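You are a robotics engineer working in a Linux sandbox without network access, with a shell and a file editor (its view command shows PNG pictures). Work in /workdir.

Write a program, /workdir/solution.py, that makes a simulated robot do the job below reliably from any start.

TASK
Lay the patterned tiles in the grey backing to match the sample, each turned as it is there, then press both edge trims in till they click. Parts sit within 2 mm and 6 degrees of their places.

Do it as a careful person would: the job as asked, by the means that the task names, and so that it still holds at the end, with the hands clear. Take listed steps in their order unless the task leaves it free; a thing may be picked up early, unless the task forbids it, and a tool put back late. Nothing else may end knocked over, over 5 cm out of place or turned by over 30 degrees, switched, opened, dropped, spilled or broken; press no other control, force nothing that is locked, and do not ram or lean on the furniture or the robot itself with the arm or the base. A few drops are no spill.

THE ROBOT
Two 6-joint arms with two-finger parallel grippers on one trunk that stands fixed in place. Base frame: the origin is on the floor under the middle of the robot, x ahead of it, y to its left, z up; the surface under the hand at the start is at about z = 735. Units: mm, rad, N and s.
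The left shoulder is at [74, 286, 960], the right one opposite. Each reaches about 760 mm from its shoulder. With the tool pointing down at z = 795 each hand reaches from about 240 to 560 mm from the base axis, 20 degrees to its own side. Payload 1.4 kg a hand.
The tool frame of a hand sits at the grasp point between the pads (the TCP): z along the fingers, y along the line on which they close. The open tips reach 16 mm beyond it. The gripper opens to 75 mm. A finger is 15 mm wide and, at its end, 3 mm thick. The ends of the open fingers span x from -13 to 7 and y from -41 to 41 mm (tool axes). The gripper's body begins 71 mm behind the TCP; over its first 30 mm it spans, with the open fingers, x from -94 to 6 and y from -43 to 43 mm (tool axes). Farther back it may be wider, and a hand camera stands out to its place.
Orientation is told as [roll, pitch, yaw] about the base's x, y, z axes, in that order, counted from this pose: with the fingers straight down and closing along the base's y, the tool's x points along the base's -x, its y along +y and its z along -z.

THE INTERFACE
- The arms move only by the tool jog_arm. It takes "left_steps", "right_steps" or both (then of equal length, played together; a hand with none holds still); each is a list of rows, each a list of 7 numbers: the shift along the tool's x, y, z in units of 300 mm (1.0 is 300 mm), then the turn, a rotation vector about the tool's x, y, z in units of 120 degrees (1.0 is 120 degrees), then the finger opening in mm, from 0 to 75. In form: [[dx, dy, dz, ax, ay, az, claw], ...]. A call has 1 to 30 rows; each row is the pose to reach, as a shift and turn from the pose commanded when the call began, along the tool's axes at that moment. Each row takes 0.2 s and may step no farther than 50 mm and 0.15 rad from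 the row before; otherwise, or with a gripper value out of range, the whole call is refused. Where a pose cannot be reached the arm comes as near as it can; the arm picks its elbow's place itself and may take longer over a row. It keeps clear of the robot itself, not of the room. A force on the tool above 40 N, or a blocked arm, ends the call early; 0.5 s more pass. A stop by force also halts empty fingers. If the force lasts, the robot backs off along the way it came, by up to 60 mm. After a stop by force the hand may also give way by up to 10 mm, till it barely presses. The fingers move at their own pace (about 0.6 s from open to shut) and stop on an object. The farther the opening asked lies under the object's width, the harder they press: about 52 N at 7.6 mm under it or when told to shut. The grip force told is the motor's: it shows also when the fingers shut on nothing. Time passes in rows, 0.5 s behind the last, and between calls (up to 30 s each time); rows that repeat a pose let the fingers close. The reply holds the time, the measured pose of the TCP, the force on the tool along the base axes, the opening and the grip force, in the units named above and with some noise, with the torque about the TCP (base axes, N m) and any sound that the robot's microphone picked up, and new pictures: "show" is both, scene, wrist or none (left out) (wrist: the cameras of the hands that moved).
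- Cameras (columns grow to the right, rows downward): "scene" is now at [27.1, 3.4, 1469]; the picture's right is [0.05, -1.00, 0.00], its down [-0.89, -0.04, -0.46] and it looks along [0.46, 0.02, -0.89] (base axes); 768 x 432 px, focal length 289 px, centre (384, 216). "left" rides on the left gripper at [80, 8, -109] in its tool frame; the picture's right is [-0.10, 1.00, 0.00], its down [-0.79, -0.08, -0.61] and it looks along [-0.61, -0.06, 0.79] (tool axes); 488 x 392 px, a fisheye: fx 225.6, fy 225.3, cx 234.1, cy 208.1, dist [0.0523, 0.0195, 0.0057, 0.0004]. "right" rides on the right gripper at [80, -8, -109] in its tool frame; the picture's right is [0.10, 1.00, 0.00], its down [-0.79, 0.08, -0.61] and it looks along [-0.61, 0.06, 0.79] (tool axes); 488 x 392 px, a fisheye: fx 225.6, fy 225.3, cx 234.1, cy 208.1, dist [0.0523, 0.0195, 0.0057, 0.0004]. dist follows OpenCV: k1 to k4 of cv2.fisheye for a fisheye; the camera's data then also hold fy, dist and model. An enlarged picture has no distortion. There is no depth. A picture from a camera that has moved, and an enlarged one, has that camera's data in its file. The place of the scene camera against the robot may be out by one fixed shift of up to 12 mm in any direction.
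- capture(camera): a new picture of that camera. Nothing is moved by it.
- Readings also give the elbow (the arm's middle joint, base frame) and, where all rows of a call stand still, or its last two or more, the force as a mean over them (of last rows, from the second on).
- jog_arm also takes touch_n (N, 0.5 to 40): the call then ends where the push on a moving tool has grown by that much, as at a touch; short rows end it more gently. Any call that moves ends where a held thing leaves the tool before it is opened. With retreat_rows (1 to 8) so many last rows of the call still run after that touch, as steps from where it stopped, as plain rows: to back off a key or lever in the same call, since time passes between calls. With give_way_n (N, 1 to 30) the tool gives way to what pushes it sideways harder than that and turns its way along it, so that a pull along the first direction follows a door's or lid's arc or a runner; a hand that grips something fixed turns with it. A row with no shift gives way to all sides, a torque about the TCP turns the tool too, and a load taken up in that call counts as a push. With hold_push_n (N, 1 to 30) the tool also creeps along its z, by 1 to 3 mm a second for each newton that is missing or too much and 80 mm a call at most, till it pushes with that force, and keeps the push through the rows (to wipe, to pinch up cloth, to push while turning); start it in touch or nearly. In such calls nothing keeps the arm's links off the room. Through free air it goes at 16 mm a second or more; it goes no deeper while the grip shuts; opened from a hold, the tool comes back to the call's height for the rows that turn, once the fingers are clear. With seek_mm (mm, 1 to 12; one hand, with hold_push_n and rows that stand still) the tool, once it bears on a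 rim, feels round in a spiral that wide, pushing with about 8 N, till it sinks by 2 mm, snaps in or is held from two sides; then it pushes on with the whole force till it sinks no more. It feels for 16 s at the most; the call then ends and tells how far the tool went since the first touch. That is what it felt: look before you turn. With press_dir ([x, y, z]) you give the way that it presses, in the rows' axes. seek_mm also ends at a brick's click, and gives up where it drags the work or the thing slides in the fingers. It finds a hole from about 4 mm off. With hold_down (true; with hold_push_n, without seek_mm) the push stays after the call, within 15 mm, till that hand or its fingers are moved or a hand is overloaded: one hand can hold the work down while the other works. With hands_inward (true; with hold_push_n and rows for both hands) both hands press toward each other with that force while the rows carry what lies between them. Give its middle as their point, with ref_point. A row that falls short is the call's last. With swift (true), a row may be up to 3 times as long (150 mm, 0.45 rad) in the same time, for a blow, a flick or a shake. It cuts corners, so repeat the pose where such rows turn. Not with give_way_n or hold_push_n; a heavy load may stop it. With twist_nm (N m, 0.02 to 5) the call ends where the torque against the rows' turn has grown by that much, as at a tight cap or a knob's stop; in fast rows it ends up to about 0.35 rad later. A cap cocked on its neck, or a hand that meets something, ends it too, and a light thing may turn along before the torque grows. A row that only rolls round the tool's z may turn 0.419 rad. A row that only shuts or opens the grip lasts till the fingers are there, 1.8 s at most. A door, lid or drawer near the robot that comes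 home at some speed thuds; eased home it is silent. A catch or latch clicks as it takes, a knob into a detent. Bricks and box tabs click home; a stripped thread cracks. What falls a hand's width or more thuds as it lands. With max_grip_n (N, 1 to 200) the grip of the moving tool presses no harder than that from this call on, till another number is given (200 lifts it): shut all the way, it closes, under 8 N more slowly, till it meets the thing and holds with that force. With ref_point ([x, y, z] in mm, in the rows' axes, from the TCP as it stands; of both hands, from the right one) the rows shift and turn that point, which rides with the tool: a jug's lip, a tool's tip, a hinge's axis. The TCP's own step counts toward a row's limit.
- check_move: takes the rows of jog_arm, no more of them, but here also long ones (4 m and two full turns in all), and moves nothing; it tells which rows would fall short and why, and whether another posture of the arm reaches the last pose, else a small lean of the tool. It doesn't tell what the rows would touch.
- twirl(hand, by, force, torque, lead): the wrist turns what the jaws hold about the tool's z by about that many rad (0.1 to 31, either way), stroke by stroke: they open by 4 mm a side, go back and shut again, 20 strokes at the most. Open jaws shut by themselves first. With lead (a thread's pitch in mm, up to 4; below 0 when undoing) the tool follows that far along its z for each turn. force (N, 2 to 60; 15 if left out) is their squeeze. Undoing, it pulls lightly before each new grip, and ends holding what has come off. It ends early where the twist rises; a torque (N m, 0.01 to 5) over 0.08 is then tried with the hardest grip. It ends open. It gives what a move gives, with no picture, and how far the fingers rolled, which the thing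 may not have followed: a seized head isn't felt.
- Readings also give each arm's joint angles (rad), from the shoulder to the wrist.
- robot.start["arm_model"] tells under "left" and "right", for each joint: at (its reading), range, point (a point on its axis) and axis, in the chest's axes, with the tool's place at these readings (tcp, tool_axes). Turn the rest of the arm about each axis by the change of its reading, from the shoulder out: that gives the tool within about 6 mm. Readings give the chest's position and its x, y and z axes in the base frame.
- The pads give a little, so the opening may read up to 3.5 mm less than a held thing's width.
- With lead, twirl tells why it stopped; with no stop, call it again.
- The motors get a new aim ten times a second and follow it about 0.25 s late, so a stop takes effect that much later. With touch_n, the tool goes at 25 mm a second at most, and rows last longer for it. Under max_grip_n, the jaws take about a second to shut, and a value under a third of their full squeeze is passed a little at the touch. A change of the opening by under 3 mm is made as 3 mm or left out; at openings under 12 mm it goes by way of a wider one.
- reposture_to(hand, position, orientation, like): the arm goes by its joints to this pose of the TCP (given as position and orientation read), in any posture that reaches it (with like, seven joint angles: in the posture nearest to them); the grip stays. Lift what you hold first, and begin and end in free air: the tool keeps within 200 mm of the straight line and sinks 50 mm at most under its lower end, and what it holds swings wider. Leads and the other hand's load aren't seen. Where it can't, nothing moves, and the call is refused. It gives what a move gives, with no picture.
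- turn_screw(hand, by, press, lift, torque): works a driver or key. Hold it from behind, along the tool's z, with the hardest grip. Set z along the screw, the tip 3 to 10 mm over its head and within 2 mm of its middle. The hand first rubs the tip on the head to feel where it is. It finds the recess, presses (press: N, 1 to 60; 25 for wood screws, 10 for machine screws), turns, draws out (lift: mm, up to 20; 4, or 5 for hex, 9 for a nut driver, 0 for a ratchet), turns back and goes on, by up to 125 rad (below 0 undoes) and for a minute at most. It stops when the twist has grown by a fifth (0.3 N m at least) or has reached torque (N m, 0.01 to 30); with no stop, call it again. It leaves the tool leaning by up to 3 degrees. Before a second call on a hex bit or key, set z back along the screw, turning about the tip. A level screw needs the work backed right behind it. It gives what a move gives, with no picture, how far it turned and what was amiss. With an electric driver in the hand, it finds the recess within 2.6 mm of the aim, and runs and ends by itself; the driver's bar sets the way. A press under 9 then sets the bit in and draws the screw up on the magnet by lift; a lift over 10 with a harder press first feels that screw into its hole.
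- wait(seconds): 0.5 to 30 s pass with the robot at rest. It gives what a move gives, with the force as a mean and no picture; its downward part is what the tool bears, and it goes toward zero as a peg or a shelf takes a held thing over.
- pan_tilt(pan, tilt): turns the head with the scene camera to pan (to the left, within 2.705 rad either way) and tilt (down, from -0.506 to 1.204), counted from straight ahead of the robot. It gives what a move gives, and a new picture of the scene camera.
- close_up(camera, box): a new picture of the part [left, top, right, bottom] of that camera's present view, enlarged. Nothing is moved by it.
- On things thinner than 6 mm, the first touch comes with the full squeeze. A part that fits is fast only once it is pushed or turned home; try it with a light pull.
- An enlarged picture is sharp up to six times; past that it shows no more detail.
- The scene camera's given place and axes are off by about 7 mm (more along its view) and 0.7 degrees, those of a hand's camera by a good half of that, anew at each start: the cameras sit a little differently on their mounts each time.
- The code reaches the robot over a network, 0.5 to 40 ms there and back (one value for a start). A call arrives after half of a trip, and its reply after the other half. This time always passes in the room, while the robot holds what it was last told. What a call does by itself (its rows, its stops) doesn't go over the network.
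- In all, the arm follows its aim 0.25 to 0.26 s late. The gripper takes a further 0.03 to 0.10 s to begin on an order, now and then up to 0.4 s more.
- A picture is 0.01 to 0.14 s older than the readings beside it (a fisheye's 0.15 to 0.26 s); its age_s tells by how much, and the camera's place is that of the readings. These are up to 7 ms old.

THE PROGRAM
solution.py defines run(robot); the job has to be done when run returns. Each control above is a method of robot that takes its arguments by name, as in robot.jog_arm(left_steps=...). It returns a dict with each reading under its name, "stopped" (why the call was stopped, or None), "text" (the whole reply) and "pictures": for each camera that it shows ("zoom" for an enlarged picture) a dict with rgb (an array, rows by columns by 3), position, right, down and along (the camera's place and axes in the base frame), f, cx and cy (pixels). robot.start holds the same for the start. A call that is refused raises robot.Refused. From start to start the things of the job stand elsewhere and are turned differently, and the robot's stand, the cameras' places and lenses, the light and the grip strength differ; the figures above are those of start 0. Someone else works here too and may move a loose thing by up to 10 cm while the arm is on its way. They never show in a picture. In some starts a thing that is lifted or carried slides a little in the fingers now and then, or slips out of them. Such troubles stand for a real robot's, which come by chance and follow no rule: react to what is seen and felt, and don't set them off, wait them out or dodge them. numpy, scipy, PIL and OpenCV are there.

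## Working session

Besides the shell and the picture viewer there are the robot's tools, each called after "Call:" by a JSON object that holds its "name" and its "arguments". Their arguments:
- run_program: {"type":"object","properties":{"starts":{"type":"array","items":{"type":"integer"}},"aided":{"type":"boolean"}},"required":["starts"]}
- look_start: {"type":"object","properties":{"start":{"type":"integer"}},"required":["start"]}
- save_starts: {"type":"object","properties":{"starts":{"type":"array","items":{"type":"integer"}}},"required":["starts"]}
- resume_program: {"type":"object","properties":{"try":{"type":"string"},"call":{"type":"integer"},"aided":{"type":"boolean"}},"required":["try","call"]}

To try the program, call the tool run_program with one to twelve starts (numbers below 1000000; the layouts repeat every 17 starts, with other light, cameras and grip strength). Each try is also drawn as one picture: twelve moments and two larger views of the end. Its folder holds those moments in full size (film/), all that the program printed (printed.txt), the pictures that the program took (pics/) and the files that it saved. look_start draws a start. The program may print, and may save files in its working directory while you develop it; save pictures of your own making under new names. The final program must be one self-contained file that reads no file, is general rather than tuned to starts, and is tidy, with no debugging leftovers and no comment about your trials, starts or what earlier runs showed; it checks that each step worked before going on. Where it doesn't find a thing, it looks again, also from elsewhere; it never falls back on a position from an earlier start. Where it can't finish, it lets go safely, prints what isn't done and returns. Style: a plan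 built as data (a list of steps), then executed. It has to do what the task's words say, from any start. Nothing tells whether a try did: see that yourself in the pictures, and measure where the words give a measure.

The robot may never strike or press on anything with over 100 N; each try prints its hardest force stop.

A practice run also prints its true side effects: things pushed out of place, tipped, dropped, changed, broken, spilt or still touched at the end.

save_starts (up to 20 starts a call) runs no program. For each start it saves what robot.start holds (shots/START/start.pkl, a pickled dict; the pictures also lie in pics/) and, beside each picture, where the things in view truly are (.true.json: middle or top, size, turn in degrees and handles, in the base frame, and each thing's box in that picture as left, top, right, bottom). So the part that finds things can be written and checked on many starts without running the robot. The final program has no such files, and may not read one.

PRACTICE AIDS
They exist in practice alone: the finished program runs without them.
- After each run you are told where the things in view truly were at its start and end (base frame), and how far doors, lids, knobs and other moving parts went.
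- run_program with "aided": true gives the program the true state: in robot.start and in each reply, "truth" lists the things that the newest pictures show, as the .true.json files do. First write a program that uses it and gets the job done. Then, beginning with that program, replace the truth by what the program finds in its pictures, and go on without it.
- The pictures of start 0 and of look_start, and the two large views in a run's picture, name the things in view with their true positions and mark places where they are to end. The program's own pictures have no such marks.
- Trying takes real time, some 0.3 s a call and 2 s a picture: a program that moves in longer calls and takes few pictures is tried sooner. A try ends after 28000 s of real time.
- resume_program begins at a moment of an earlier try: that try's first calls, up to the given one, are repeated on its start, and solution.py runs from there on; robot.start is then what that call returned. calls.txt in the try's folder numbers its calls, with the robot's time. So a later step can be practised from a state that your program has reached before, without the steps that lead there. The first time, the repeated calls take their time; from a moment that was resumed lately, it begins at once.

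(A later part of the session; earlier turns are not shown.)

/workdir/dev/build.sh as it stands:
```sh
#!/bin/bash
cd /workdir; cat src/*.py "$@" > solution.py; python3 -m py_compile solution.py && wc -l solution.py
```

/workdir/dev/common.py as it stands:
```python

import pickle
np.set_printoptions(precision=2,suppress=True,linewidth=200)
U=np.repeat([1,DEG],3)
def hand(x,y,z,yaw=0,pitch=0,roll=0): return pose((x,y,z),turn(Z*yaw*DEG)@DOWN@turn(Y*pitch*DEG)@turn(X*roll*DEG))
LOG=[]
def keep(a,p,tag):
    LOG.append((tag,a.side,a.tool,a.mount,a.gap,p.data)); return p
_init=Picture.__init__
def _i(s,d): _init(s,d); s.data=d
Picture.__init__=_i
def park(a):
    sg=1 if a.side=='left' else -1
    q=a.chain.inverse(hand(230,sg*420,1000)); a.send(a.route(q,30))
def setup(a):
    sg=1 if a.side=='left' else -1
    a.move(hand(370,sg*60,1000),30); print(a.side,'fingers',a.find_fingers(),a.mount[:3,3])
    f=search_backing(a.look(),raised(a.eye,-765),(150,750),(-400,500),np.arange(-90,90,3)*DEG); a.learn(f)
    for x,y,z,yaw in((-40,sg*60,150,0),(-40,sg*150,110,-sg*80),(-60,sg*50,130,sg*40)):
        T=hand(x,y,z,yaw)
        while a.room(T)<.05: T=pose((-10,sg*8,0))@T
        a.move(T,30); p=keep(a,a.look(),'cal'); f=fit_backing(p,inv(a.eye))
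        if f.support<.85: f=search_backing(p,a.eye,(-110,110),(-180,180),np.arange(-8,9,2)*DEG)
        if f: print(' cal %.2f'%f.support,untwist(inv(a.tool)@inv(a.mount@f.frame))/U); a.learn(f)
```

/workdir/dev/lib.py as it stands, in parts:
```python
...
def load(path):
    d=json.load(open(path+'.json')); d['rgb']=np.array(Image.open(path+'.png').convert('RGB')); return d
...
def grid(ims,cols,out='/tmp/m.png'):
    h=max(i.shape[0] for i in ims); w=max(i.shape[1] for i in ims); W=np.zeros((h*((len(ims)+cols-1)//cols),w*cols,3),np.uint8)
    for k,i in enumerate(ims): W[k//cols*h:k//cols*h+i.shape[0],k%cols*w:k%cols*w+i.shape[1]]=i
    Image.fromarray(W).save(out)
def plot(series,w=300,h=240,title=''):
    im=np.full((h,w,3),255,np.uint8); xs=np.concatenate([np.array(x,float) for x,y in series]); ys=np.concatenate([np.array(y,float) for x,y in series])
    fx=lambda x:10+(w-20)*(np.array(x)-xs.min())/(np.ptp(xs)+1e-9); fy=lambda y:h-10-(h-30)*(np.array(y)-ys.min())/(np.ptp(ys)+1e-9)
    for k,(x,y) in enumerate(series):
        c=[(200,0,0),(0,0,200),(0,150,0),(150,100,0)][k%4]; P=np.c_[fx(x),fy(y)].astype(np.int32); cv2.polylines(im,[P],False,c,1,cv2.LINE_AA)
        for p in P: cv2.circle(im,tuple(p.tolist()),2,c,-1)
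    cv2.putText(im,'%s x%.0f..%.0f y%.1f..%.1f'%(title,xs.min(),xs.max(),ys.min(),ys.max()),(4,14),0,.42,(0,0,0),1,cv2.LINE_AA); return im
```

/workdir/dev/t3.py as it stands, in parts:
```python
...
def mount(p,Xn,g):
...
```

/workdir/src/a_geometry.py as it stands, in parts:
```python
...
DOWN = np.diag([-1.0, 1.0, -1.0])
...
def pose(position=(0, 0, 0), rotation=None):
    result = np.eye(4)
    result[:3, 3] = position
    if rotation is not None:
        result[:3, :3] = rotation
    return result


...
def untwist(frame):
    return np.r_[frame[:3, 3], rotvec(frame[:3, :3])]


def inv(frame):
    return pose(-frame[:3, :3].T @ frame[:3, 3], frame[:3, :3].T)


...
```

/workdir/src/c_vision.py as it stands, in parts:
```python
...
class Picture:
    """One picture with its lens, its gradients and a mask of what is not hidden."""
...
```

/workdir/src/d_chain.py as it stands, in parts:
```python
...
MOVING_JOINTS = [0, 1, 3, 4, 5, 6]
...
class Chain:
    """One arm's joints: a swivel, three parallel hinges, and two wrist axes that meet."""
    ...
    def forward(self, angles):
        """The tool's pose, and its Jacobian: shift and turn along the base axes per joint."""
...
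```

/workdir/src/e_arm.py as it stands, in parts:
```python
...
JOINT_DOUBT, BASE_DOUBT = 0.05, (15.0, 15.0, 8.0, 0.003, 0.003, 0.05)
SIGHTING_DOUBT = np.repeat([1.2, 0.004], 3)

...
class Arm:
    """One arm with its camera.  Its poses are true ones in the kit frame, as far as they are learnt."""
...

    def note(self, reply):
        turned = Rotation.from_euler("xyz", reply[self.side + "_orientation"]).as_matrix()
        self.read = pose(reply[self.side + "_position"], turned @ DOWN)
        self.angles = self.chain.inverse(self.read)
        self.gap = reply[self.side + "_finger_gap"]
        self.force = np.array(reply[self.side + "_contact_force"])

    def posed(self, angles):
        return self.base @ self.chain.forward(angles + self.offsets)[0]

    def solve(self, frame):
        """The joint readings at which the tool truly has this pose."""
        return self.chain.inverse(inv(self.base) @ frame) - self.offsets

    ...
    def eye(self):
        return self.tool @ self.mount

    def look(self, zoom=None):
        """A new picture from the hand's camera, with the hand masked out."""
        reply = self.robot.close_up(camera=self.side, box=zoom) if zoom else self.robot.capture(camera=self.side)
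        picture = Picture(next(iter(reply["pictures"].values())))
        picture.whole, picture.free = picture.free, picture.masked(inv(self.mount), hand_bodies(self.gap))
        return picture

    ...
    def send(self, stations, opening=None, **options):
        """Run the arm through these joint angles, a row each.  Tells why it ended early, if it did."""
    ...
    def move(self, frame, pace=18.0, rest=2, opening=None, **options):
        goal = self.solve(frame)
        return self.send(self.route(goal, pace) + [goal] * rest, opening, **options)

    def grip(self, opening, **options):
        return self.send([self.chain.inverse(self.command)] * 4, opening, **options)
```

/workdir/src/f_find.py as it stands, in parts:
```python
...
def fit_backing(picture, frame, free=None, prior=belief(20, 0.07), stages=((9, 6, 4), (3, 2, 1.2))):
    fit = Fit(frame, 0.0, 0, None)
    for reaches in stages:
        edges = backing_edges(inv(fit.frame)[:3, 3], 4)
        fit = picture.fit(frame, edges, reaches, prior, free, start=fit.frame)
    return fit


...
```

View /tmp/m.png

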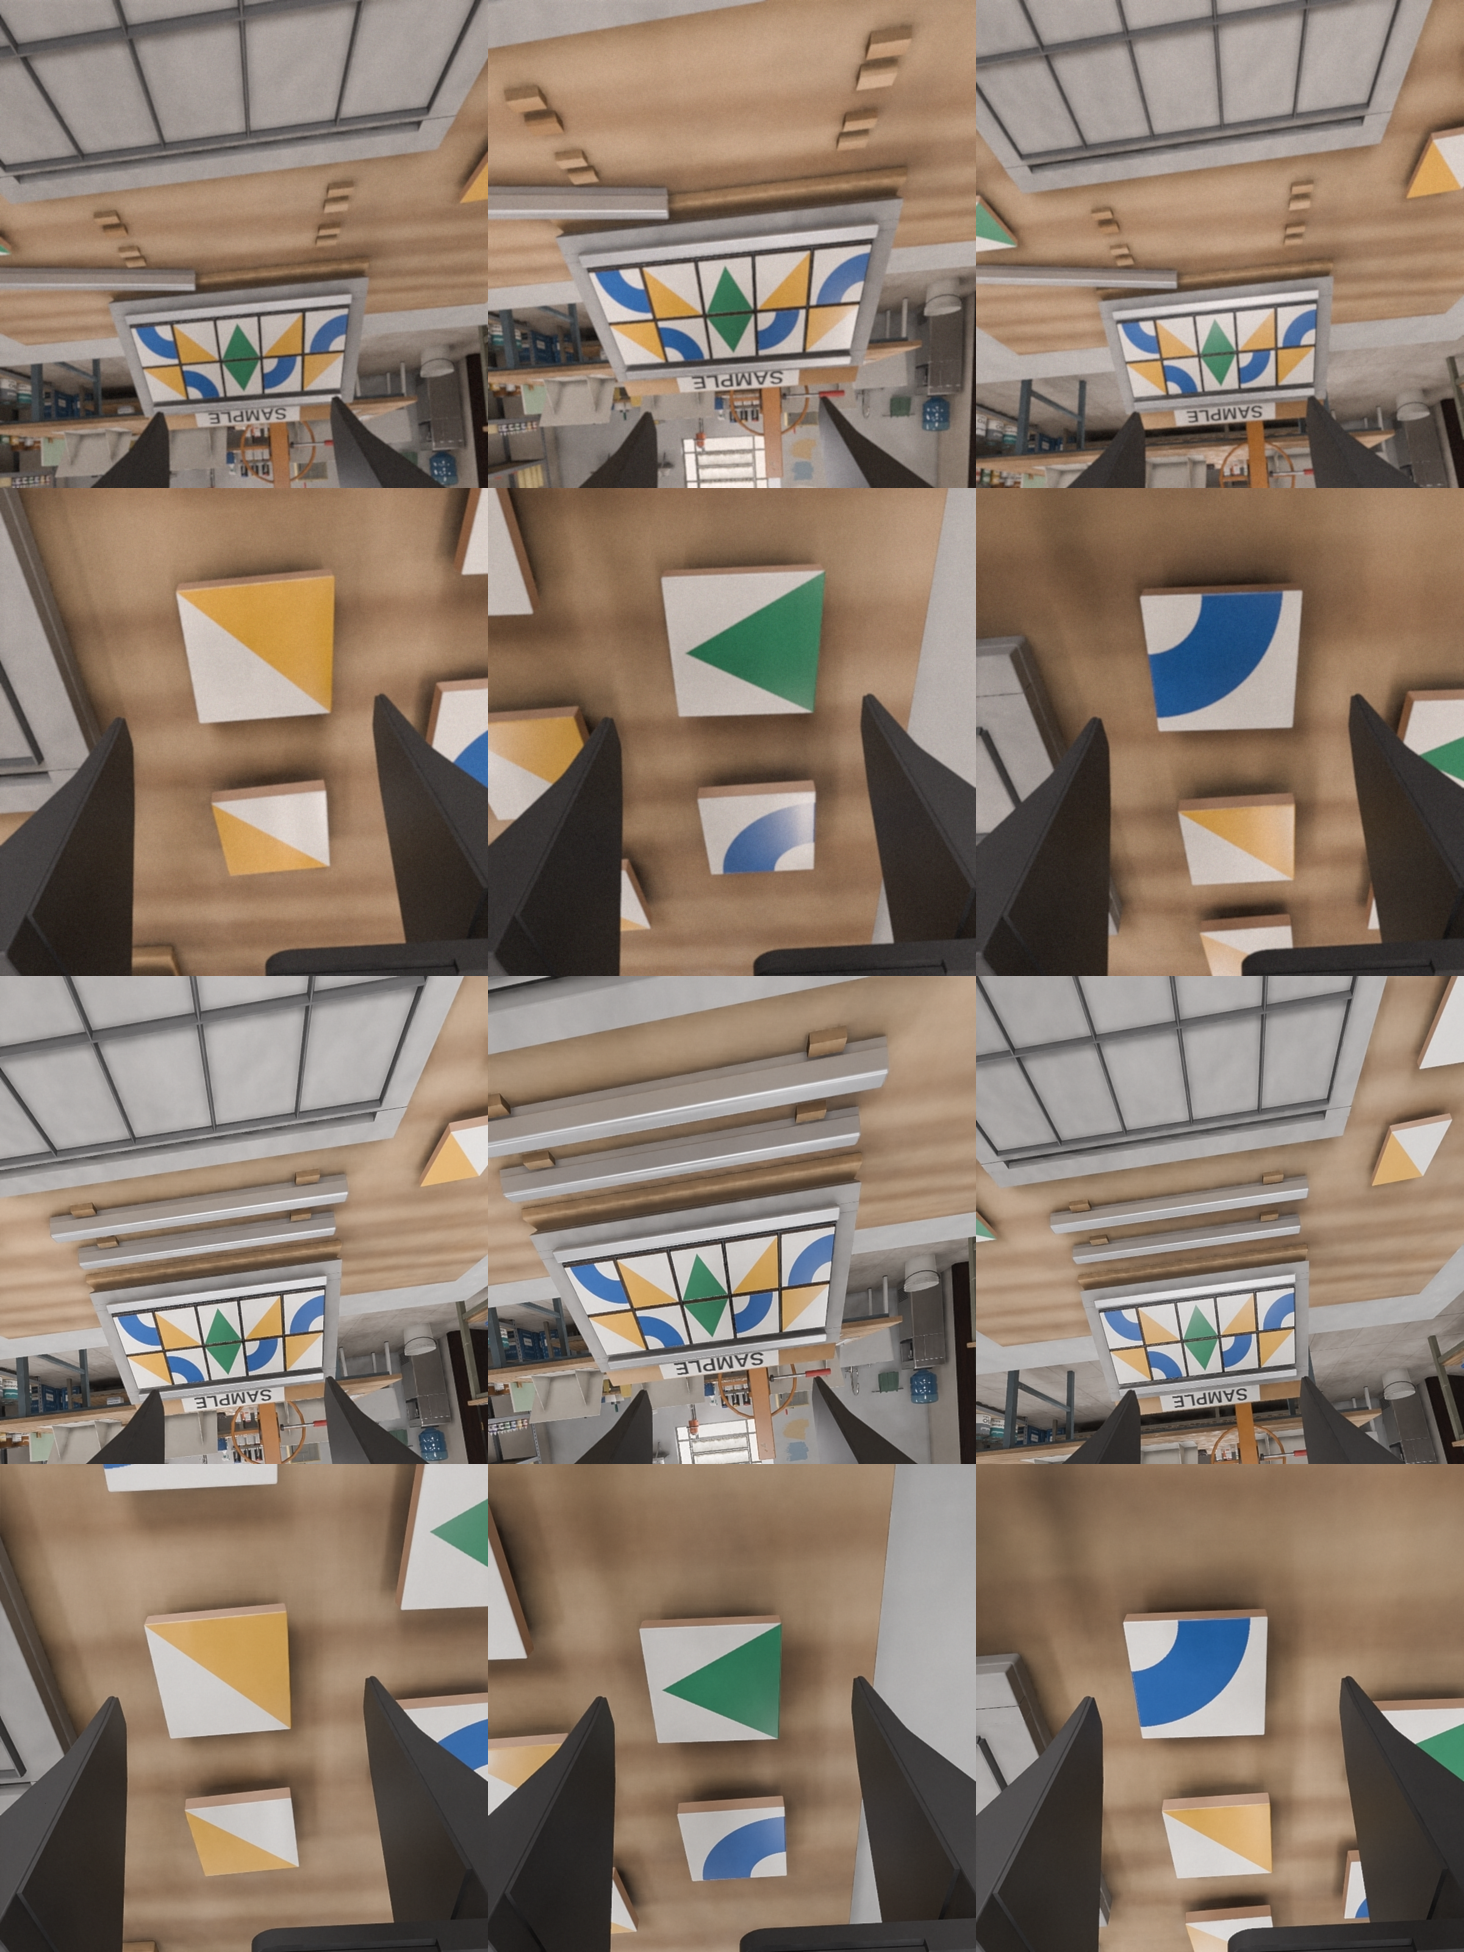

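View /tmp/h.png

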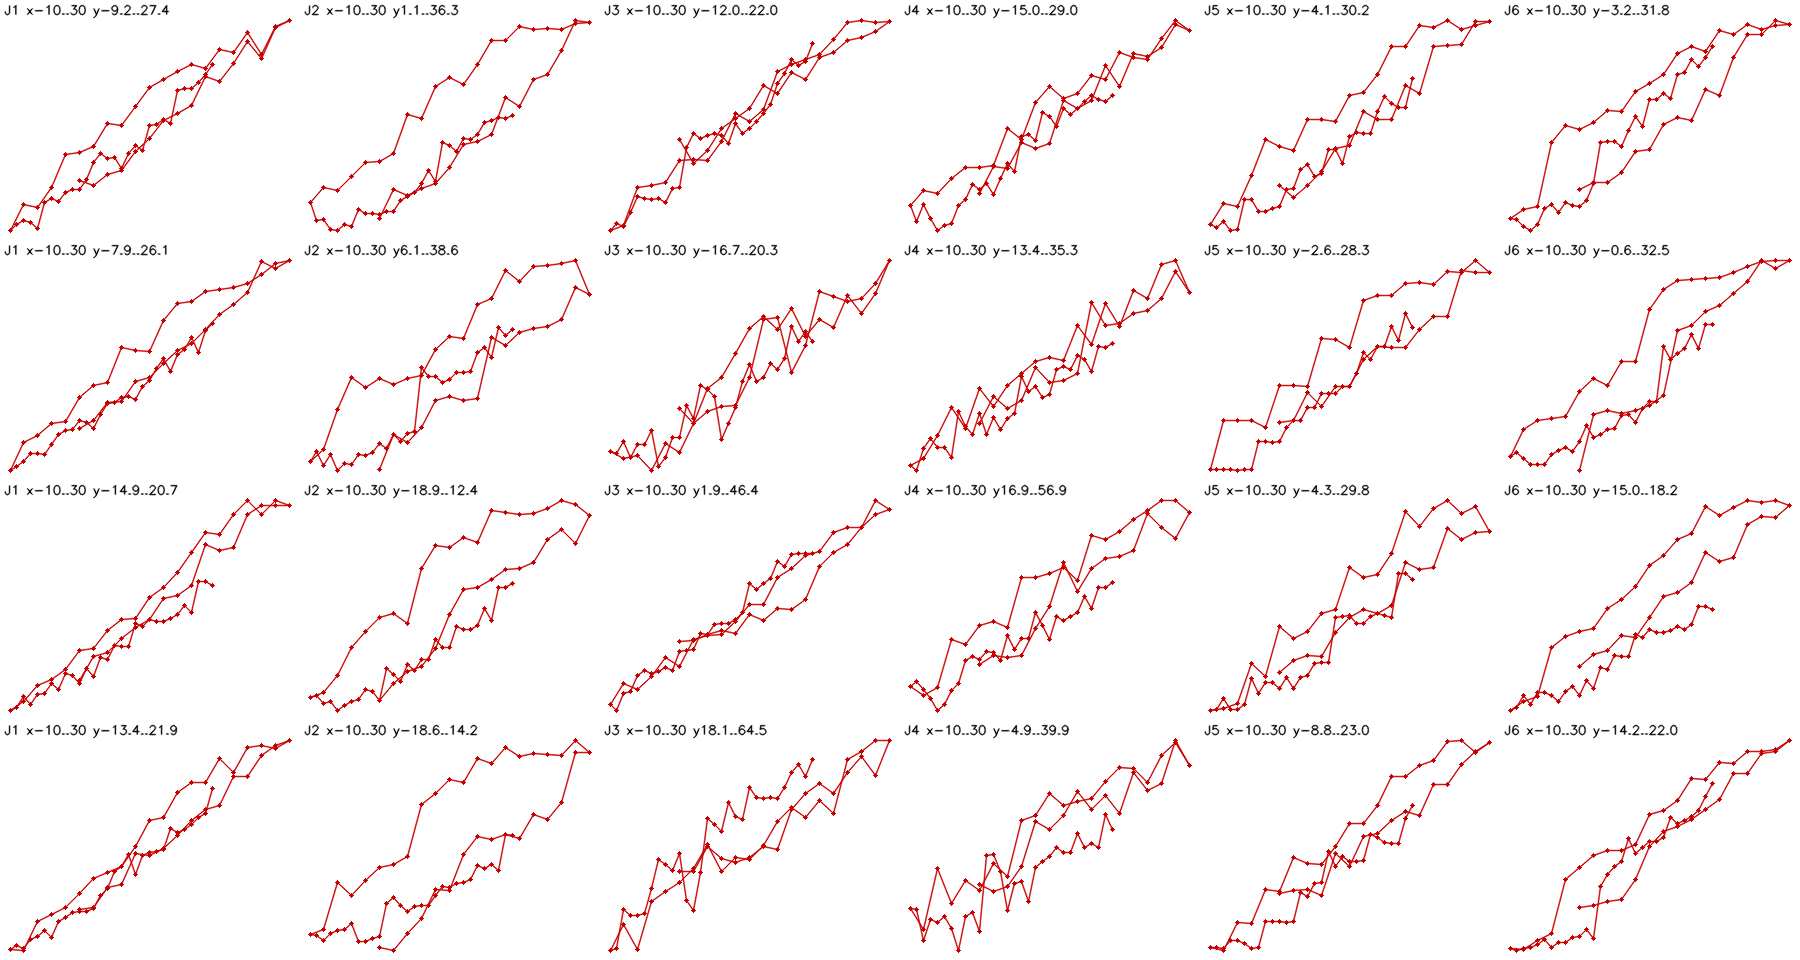

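```bash
cd /workdir; python3 - <<'EOF'
exec(open('/workdir/dev/lib.py').read())
for s in(1,8):
    st,out=pickle.load(open(f'runs/005_start{s}/out.pkl','rb')); n='left'; C=Chain(st,n); D=[];E=[];F=[]
    for tag,m,cmd,rep,d in out:
        if m!=n: continue
        read=pose(rep[n+'_position'],Rotation.from_euler('xyz',rep[n+'_orientation']).as_matrix()@DOWN); q=np.array(rep[n+'_joint angles'])[MOVING_JOINTS]
        e=untwist(inv(C.forward(q)[0])@read); D.append(e*[1,1,1,1e3,1e3,1e3]); E.append(untwist(inv(Picture(d).told)@read)); F.append(untwist(inv(Picture(d).told)@C.forward(q)[0]))
        if tag in('gap','again'): print(tag,rep[n+'_position'],rep[n+'_orientation'],rep[n+'_joint angles'],d['position'],d['along'])
    print('FK(q) vs read',np.mean(D,0),np.std(D,0)); print('cam vs read',np.std(E,0)*[1,1,1,1e3,1e3,1e3],'cam vs FK',np.std(F,0)*[1,1,1,1e3,1e3,1e3])
print(rep['text'])
EOF
```

```text
again [366.5, 278.6, 818.6] [0.036, -0.159, 1.868] [0.01, 0.339, 0.0, 2.087, 0.798, 1.71, 1.888] [391.  185.8 914.2] [-0.18  0.7  -0.69]
again [436.8, 108.5, 815.6] [-0.131, -0.412, 0.213] [0.469, 0.511, 0.0, 1.88, 0.346, 1.721, 0.625] [318.5 105.7 882.1] [ 0.88  0.03 -0.47]
gap [216.5, 174.5, 827.9] [0.002, 0.007, -0.003] [0.559, 0.073, 0.0, 2.4, 0.674, 1.569, 0.555] [137.  182.8 938.1] [ 0.6  -0.06 -0.79]
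gap [216.6, 174.5, 828.7] [0.002, 0.003, 0.003] [0.557, 0.068, 0.0, 2.402, 0.674, 1.571, 0.562] [136.5 182.6 938.4] [ 0.61 -0.06 -0.79]
gap [216.7, 174.7, 828.7] [0.002, 0.003, 0.005] [0.557, 0.068, 0.0, 2.402, 0.674, 1.571, 0.562] [136.7 182.7 938.4] [ 0.61 -0.06 -0.79]
FK(q) vs read [-0.11 -0.08  0.01  0.14 -0.3   0.14] [0.3  0.28 0.18 0.9  1.08 0.9 ]
cam vs read [0.3  0.22 0.29 0.67 0.78 0.63] cam vs FK [0.22 0.39 0.29 0.72 0.98 0.77]
again [436.2, 54.2, 816.6] [-0.138, -0.412, 0.208] [0.583, 0.595, 0.0, 1.737, 0.417, 1.756, 0.724] [317.8  53.2 882.9] [ 0.88  0.02 -0.47]
again [373.9, 30.2, 822.4] [0.189, -0.052, -0.813] [0.787, 0.782, 0.0, 1.375, 0.927, 1.758, -0.026] [306.2  84.2 927.2] [ 0.51 -0.41 -0.75]
gap [215.3, 125.5, 828.0] [-0.002, 0.007, -0.002] [0.716, 0.171, 0.0, 2.288, 0.688, 1.564, 0.714] [136.3 134.5 938.5] [ 0.6  -0.06 -0.79]
gap [215.3, 125.9, 828.7] [-0.003, 0.005, -0.002] [0.714, 0.164, 0.0, 2.292, 0.686, 1.566, 0.714] [135.9 134.9 938.9] [ 0.61 -0.06 -0.79]
gap [214.9, 126.2, 828.6] [0.0, 0.003, -0.002] [0.717, 0.166, 0.0, 2.292, 0.688, 1.569, 0.716] [135.3 134.6 938.9] [ 0.61 -0.06 -0.79]
FK(q) vs read [ 0.2  -0.14 -0.05  0.01  0.1   0.15] [0.29 0.31 0.26 1.03 1.12 1.21]
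cam vs read [0.31 0.45 0.31 0.73 0.8  0.86] cam vs FK [0.31 0.48 0.26 1.03 1.11 0.85]
time_s: 209.2
left_position: [251.0, 378.8, 979.6]
left_orientation: [0.007, -0.002, 0.0]
left_contact_force: [-0.7, -0.1, -0.4]
left_mean force: [-0.13, -0.06, -0.11]
left_wrist_torque: [0.01, 0.0, 0.02]
left_finger_gap: 74.9
left_finger_force: 0.0
left_joint angles: [-0.319, -0.096, 0.0, 1.918, 1.316, 1.576, -0.319]
left_elbow: [55.0, 297.9, 1222.9]
right_position: [214.5, -77.0, 828.6]
right_orientation: [0.0, 0.005, 0.003]
right_contact_force: [0.3, -0.1, -0.3]
right_mean force: [-0.26, -0.46, -0.26]
right_wrist_torque: [0.03, 0.0, -0.01]
right_finger_gap: 25.0
right_finger_force: 0.0
right_joint angles: [0.841, 0.279, 0.0, 2.143, 0.721, 1.567, 0.84]
right_elbow: [122.2, -231.1, 1214.1]
right joints allow a turn about the tool's z of: [1.222, -2.269]
chest position: [0.2, 0.1, 960.0]
chest axes: [[1.0, 0.0, 0.0], [0.0, 1.0, 0.0], [0.0, 0.0, 1.0]]
```

```bash
cd /workdir; python3 - <<'EOF'
s=open('src/e_arm.py').read()
a=s.index('    def note(self, reply):'); b=s.index('    def posed(')
s=s[:a]+'''    def note(self, reply):
        """Take in the readings; the tool's position refines the rounded joint angles."""
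        angles = np.array(reply[self.side + "_joint angles"])[MOVING_JOINTS]
        frame, jacobian = self.chain.forward(angles)
        push = jacobian[:3]
        miss = np.array(reply[self.side + "_position"]) - frame[:3, 3]
        self.angles = angles + push.T @ np.linalg.solve(push @ push.T + READING_RATIO ** 2 * np.eye(3), miss)
        self.read = self.chain.forward(self.angles)[0]
        self.gap = reply[self.side + "_finger_gap"]
        self.force = np.array(reply[self.side + "_contact_force"])

'''+s[b:]
s=s.replace("SIGHTING_DOUBT =","READING_RATIO = 300.0\nSIGHTING_DOUBT =")
open('src/e_arm.py','w').write(s)
EOF
cat > dev/e2.py <<'EOF'
def run(robot):
  H=[]
  try:
    A={n:Arm(robot,n) for n in('left','right')}; park(A['right']); a=A['left']; setup(a)
    def rec(tag,d,rep,pic=False):
        T=None
        if pic:
            p=a.look([100,60,370,280]); f=fit_backing(p,inv(a.eye)); T=inv(a.mount@f.frame)
        H.append((tag,d,q0,a.angles,np.array(rep['left_joint angles'])[MOVING_JOINTS],np.array(rep['left_position']),a.tool,T,a.force))
    T=hand(27,0,45,30); a.move(T); q0=a.solve(T)
    for k in range(8): r=robot.wait(seconds=.5); a.note(r); rec('wait',0,r,k%2)
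    for k in range(10): a.send([q0]); rec('hold',0,a.reply,k%2)
    for k in range(6): a.send([q0]*5); rec('hold5',0,a.reply,k%2)
    for k in range(6): a.grip((50,60)[k%2]); rec('grip',0,a.reply,True)
    for i,d in enumerate(list(np.arange(0,30,2))+list(np.arange(30,-10,-2))+list(np.arange(-10,20,1))):
        a.send([q0+d*1e-3]); rec('ramp',d,a.reply,i%4==0)
  finally: pickle.dump((robot.start,H),open('H.pkl','wb'))
EOF
dev/build.sh dev/common.py dev/e2.py
```

```text
704 solution.py
```

Call:
{"name": "run_program", "arguments": {"starts": [11], "aided": true}}

```text
start 11: the program ran to its end; ended at 107 s after 141 calls; force stops 0; side effects: none; picture: runs/008_start11/film.png
truly, at the start (base frame, mm): yellow patterned tile middle [385.0, -200.0, 759.0], turned 87.0 degrees; blue patterned tile middle [295.0, 250.0, 759.0], turned -93.0 degrees; green patterned tile middle [340.0, 340.0, 759.0], turned 177.0 degrees; blue patterned tile middle [340.0, -290.0, 759.0], turned -177.0 degrees; yellow patterned tile middle [385.0, 250.0, 759.0], turned -90.0 degrees; blue patterned tile middle [295.0, -200.0, 759.0], turned 3.0 degrees; yellow patterned tile middle [430.0, -290.0, 759.0], turned -93.0 degrees; green patterned tile middle [475.0, -200.0, 759.0], turned -180.0 degrees; yellow patterned tile middle [475.0, 250.0, 759.0], turned 93.0 degrees; blue patterned tile middle [430.0, 340.0, 759.0], turned 90.0 degrees; aluminium edge trim middle [495.0, 25.0, 757.0], turned -90.0 degrees; aluminium edge trim middle [540.0, 25.0, 757.0], turned -90.0 degrees; grey tile backing middle [365.0, 25.0, 758.0], turned -90.0 degrees; tiling kit board middle [465.0, 25.0, 745.0], turned -90.0 degrees; finished border sample middle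 [660.0, 25.0, 830.0], turned -90.0 degrees; orange work t-shirt middle [360.0, -604.0, 776.0], its own corners (two of the hem, then the upper outer ends) [[224.0, -560.0, 737.0], [360.0, -586.0, 736.0], [274.0, -681.0, 738.0], [290.0, -525.0, 736.0]], the middle of its top edge [499.0, -613.0, 744.0], 13% lying open
truly, at the end (base frame, mm): yellow patterned tile middle [385.0, -200.0, 759.0], turned 87.0 degrees; blue patterned tile middle [295.0, 250.0, 759.0], turned -93.0 degrees; green patterned tile middle [340.0, 340.0, 759.0], turned 177.0 degrees; blue patterned tile middle [340.0, -290.0, 759.0], turned -177.0 degrees; yellow patterned tile middle [385.0, 250.0, 759.0], turned -90.0 degrees; blue patterned tile middle [295.0, -200.0, 759.0], turned 3.0 degrees; yellow patterned tile middle [430.0, -290.0, 759.0], turned -93.0 degrees; green patterned tile middle [475.0, -200.0, 759.0], turned -180.0 degrees; yellow patterned tile middle [475.0, 250.0, 759.0], turned 93.0 degrees; blue patterned tile middle [430.0, 340.0, 759.0], turned 90.0 degrees; aluminium edge trim middle [495.0, 25.0, 757.0], turned -90.0 degrees; aluminium edge trim middle [540.0, 25.0, 757.0], turned -90.0 degrees; grey tile backing middle [365.0, 25.0, 758.0], turned -90.0 degrees; tiling kit board middle [465.0, 25.0, 745.0], turned -90.0 degrees; finished border sample middle [660.0, 25.0, 830.0], turned -90.0 degrees; orange work t-shirt middle [360.0, -604.0, 776.0], its own corners (two of the hem, then the upper outer ends) [[224.0, -560.0, 737.0], [360.0, -586.0, 736.0], [274.0, -681.0, 738.0], [290.0, -525.0, 736.0]], the middle of its top edge [499.0, -613.0, 744.0], 13% lying open
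left fingers True [  79.5     7.8  -105.53]
 cal 0.96 [ 1.22 -2.46 -0.07 -0.14 -0.    0.09]
 cal 1.00 [-4.04 -2.99  1.89 -0.35 -0.39  0.01]
 cal 0.96 [-2.51  1.5  -0.82 -0.22  0.23 -0.17]
```

```bash
cd /workdir; python3 - <<'EOF'
exec(open('/workdir/dev/lib.py').read())
st,H=pickle.load(open('runs/008_start11/H.pkl','rb')); T0=[h[7] for h in H if h[7] is not None][0]; t0=H[0][6]; 
np.set_printoptions(precision=1)
for tag,d,q0,q,qr,pos,tool,T,F in H:
    if tag!='ramp' or T is not None: print(tag,d,(qr-H[0][4])*1e3,'pos',pos-H[0][5],'model',(tool-t0)[:3,3],'' if T is None else ('true-model',(T-tool)[:3,3].round(2).tolist()),F)
h=[x for x in H if x[0]=='ramp']
grid([plot([([x[1] for x in h],[(x[4]-x[2])[j]*1e3 for x in h])],title=f'J{j+1}',w=500,h=350) for j in range(6)],3,'/tmp/h.png')
EOF
```

```text
wait 0 [0. 0. 0. 0. 0. 0.] pos [0. 0. 0.] model [0. 0. 0.]  [-1.6  0.1 -0.9]
wait 0 [0. 0. 0. 0. 0. 0.] pos [0. 0. 0.] model [0. 0. 0.] ('true-model', [0.73, 2.45, -0.72]) [-0.8 -0.1  0.7]
wait 0 [0. 0. 0. 0. 0. 0.] pos [ 0.1 -0.1  0. ] model [ 0.1 -0.1  0. ]  [-1.7  0.   0.5]
wait 0 [ 0.  0. -2.  0.  0.  0.] pos [ 0.1 -0.1  0. ] model [ 0.2 -0.2  0.1] ('true-model', [0.59, 2.64, -0.78]) [-1.  -0.2 -0.2]
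wait 0 [ 0.  0. -2.  0.  0.  0.] pos [ 0.1 -0.1  0. ] model [ 0.2 -0.2  0.1]  [-1.2  1.2  0.4]
wait 0 [ 0.  0. -2.  0.  0.  0.] pos [ 0.2 -0.1  0. ] model [ 0.3 -0.2  0.1] ('true-model', [0.61, 2.65, -0.8]) [-1.4  0.5 -0.6]
wait 0 [ 0.  0. -2.  0.  0.  0.] pos [ 0.2 -0.1  0. ] model [ 0.3 -0.2  0.1]  [-1.2 -0.3 -0.1]
wait 0 [ 0.  0. -2.  0.  0.  0.] pos [ 0.2 -0.1  0. ] model [ 0.3 -0.2  0.1] ('true-model', [0.66, 2.66, -0.8]) [-1.9  0.   0.7]
hold 0 [ 0.  0. -2.  0.  0.  0.] pos [ 0.2 -0.1  0. ] model [ 0.3 -0.2  0.1]  [-0.5  0.2  0.4]
hold 0 [ 0.  0. -2.  0.  0.  0.] pos [ 0.3 -0.1  0. ] model [ 0.3 -0.2  0.1] ('true-model', [0.65, 2.67, -0.82]) [-0.9  0.5  0.2]
hold 0 [ 0.  0. -2.  0.  0.  0.] pos [ 0.3 -0.1  0. ] model [ 0.3 -0.2  0.1]  [-0.7  1.4  0.4]
hold 0 [ 0.  0. -2.  0.  0.  0.] pos [ 0.3 -0.1  0. ] model [ 0.3 -0.2  0.1] ('true-model', [0.68, 2.67, -0.82]) [-1.4  1.2  0.5]
hold 0 [ 0.  0. -2.  0.  0.  0.] pos [ 0.3 -0.1  0. ] model [ 0.3 -0.2  0.1]  [-0.7  0.7  0.2]
hold 0 [ 0.  0. -2.  0.  0.  0.] pos [ 0.3 -0.1  0. ] model [ 0.3 -0.2  0.1] ('true-model', [0.72, 2.69, -0.84]) [-0.7  1.1  0.5]
hold 0 [ 0.  0. -2.  0.  0.  0.] pos [ 0.3 -0.1  0. ] model [ 0.3 -0.2  0.1]  [-1.4  0.6  1.1]
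hold 0 [ 0.  0. -2.  0.  0.  0.] pos [ 0.4 -0.1  0. ] model [ 0.4 -0.2  0.1] ('true-model', [0.69, 2.7, -0.86]) [-1.   0.6  0.4]
hold 0 [ 0.  0. -2.  0.  0.  0.] pos [ 0.4 -0.1  0. ] model [ 0.4 -0.2  0.1]  [-1.5  0.1  0.1]
hold 0 [ 0.  0. -2.  0.  0.  0.] pos [ 0.4 -0.1  0. ] model [ 0.4 -0.2  0.1] ('true-model', [0.74, 2.7, -0.86]) [-0.4  0.2 -0.1]
hold5 0 [ 0.  0. -2.  0.  0.  0.] pos [ 0.4 -0.1  0. ] model [ 0.4 -0.2  0.1]  [-1.1  0.9 -0.1]
hold5 0 [ 0.  2. -2.  0.  0.  0.] pos [ 0.5 -0.1 -0.1] model [ 0.5 -0.2 -0.2] ('true-model', [0.75, 2.73, -0.59]) [-1.1  0.8  0.2]
hold5 0 [ 0.  2. -2.  0.  0.  0.] pos [ 0.5 -0.1 -0.1] model [ 0.5 -0.2 -0.2]  [-1.9 -0.4  0.5]
hold5 0 [ 0.  2. -2.  0.  0.  0.] pos [ 0.5 -0.1 -0.1] model [ 0.5 -0.2 -0.2] ('true-model', [0.82, 2.75, -0.61]) [-0.9  0.1 -0.5]
hold5 0 [ 0.  2. -2.  0.  0.  0.] pos [ 0.5 -0.1 -0.1] model [ 0.5 -0.2 -0.2]  [-0.5  0.3  0. ]
hold5 0 [ 0.  2. -2.  0.  0.  0.] pos [0.4 0.3 0. ] model [ 0.4  0.1 -0.2] ('true-model', [0.91, 2.54, -0.65]) [-2.  -0.1  0.5]
grip 0 [ 0.  2. -2. -2.  0.  0.] pos [ 0.8 -0.1 -0.1] model [ 0.8 -0.3 -0.3] ('true-model', [1.03, 2.59, -0.62]) [ 0.1  1.1 -0.7]
grip 0 [ 0.  2.  0. -7.  0.  0.] pos [ 1.  -0.1 -0.6] model [ 1.1 -0.4 -0.8] ('true-model', [0.85, 2.69, -0.56]) [ 0.2 -0.3 -0.7]
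grip 0 [-2.  2.  0. -4. -2.  0.] pos [ 0.4  0.2 -0.5] model [ 0.6  0.  -0.7] ('true-model', [0.88, 2.36, -0.58]) [-0.9 -0.2  0.3]
grip 0 [ 0.  2.  0. -4. -2.  0.] pos [ 0.4 -0.1 -0.5] model [ 0.4 -0.4 -0.7] ('true-model', [1.09, 2.73, -0.65]) [ 0.  -1.   1.6]
grip 0 [-2.  2.  0. -6. -2.  0.] pos [ 0.5  0.1 -0.6] model [ 0.8 -0.1 -0.9] ('true-model', [0.67, 2.61, -0.65]) [ 0.  -0.6  0.2]
grip 0 [-2.  2.  0. -6. -2.  0.] pos [ 0.6  0.2 -0.7] model [ 0.8 -0.1 -0.9] ('true-model', [0.6, 2.58, -0.65]) [ 1.1 -0.5  0.5]
ramp 0 [-2.  2.  0. -6. -2.  0.] pos [ 0.6  0.2 -0.7] model [ 0.8 -0.1 -0.9] ('true-model', [0.59, 2.61, -0.66]) [ 0.4 -0.9  0.1]
ramp 8 [3. 7. 7. 3. 2. 0.] pos [-4.1  1.7 -4.5] model [-4.   1.9 -4.2] ('true-model', [2.11, 3.57, -0.98]) [0.  0.2 0.1]
ramp 16 [12. 21.  8. 15. 14.  7.] pos [-10.3   3.8 -10.4] model [-9.8  4.1 -9.7] ('true-model', [3.18, 3.14, -0.26]) [-0.8  1.4  0.2]
ramp 24 [17. 26. 21. 24. 18. 14.] pos [-17.3   6.3 -14.7] model [-16.6   7.1 -13.6] ('true-model', [2.98, 1.92, -0.69]) [-4.2  2.1  1.1]
ramp 28 [24. 32. 26. 24. 25. 24.] pos [-20.4   6.2 -17.9] model [-19.6   7.2 -16.8] ('true-model', [2.15, 3.01, -1.0]) [ 1.9  0.7 -0.3]
ramp 20 [21. 32. 17. 19. 26. 22.] pos [-16.2   5.5 -16.9] model [-15.4   6.1 -15.8] ('true-model', [1.49, 1.6, -1.06]) [-2.3 -0.1 -0.5]
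ramp 12 [16. 28.  3. 15. 16. 15.] pos [ -9.9   2.1 -11.8] model [ -9.5   2.4 -11.2] ('true-model', [1.3, 3.51, -1.69]) [ 3.5 -2.2 -0.4]
ramp 4 [ 5. 19.  1.  7.  7.  7.] pos [-4.8  1.7 -7.8] model [-4.6  2.  -7.4] ('true-model', [1.48, 2.92, -1.24]) [-2.   1.1  0.5]
ramp -4 [ -4.  12. -11.  -2.  -3.  -6.] pos [ 1.5  0.3 -2.6] model [ 1.8 -0.  -2.7] ('true-model', [0.59, 2.96, -1.42]) [-0.2  0.1 -2. ]
ramp -9 [ -9.   4. -11. -14.  -7.  -9.] pos [ 7.2 -0.9  1.4] model [ 7.  -1.5  0.9] ('true-model', [0.44, 2.9, -1.11]) [-2.4  0.7  0.3]
ramp -5 [ -7.   4.  -7. -13.  -5.  -7.] pos [ 5.1 -0.9  0.7] model [ 5.1 -1.3  0.2] ('true-model', [1.48, 3.26, -0.29]) [ 1.7 -1.5  0.5]
ramp -1 [ -4.   4.  -2. -13.  -2.  -6.] pos [ 2.6  0.  -1. ] model [ 2.9 -0.4 -1.4] ('true-model', [1.48, 4.4, -0.8]) [ 2.2 -1.3  0.6]
ramp 3 [-4.  7.  1. -2. -2. -4.] pos [-0.8  1.7 -2.8] model [-0.5  1.6 -2.9] ('true-model', [2.38, 3.39, -0.34]) [-0.9  0.1  0.6]
ramp 7 [ 0.  9.  3. -2.  2.  0.] pos [-2.3  1.7 -4.5] model [-2.   1.6 -4.4] ('true-model', [1.92, 3.82, -0.65]) [0.9 0.2 0.3]
ramp 11 [ 7. 14.  7.  5.  7.  5.] pos [-5.7  2.  -7.2] model [-5.6  2.2 -6.8] ('true-model', [2.39, 4.05, -0.94]) [-0.1 -0.9  0.4]
ramp 15 [12. 21. 14. 10. 12.  8.] pos [-10.6   4.  -11.4] model [-10.3   4.3 -10.8] ('true-model', [3.89, 3.06, 0.15]) [-2.2  2.   0.8]
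ramp 19 [14. 25. 15. 12. 12.  8.] pos [-12.8   3.8 -13.4] model [-12.3   4.4 -12.5] ('true-model', [2.28, 3.83, -1.07]) [ 0.1 -0.2  0.3]
```

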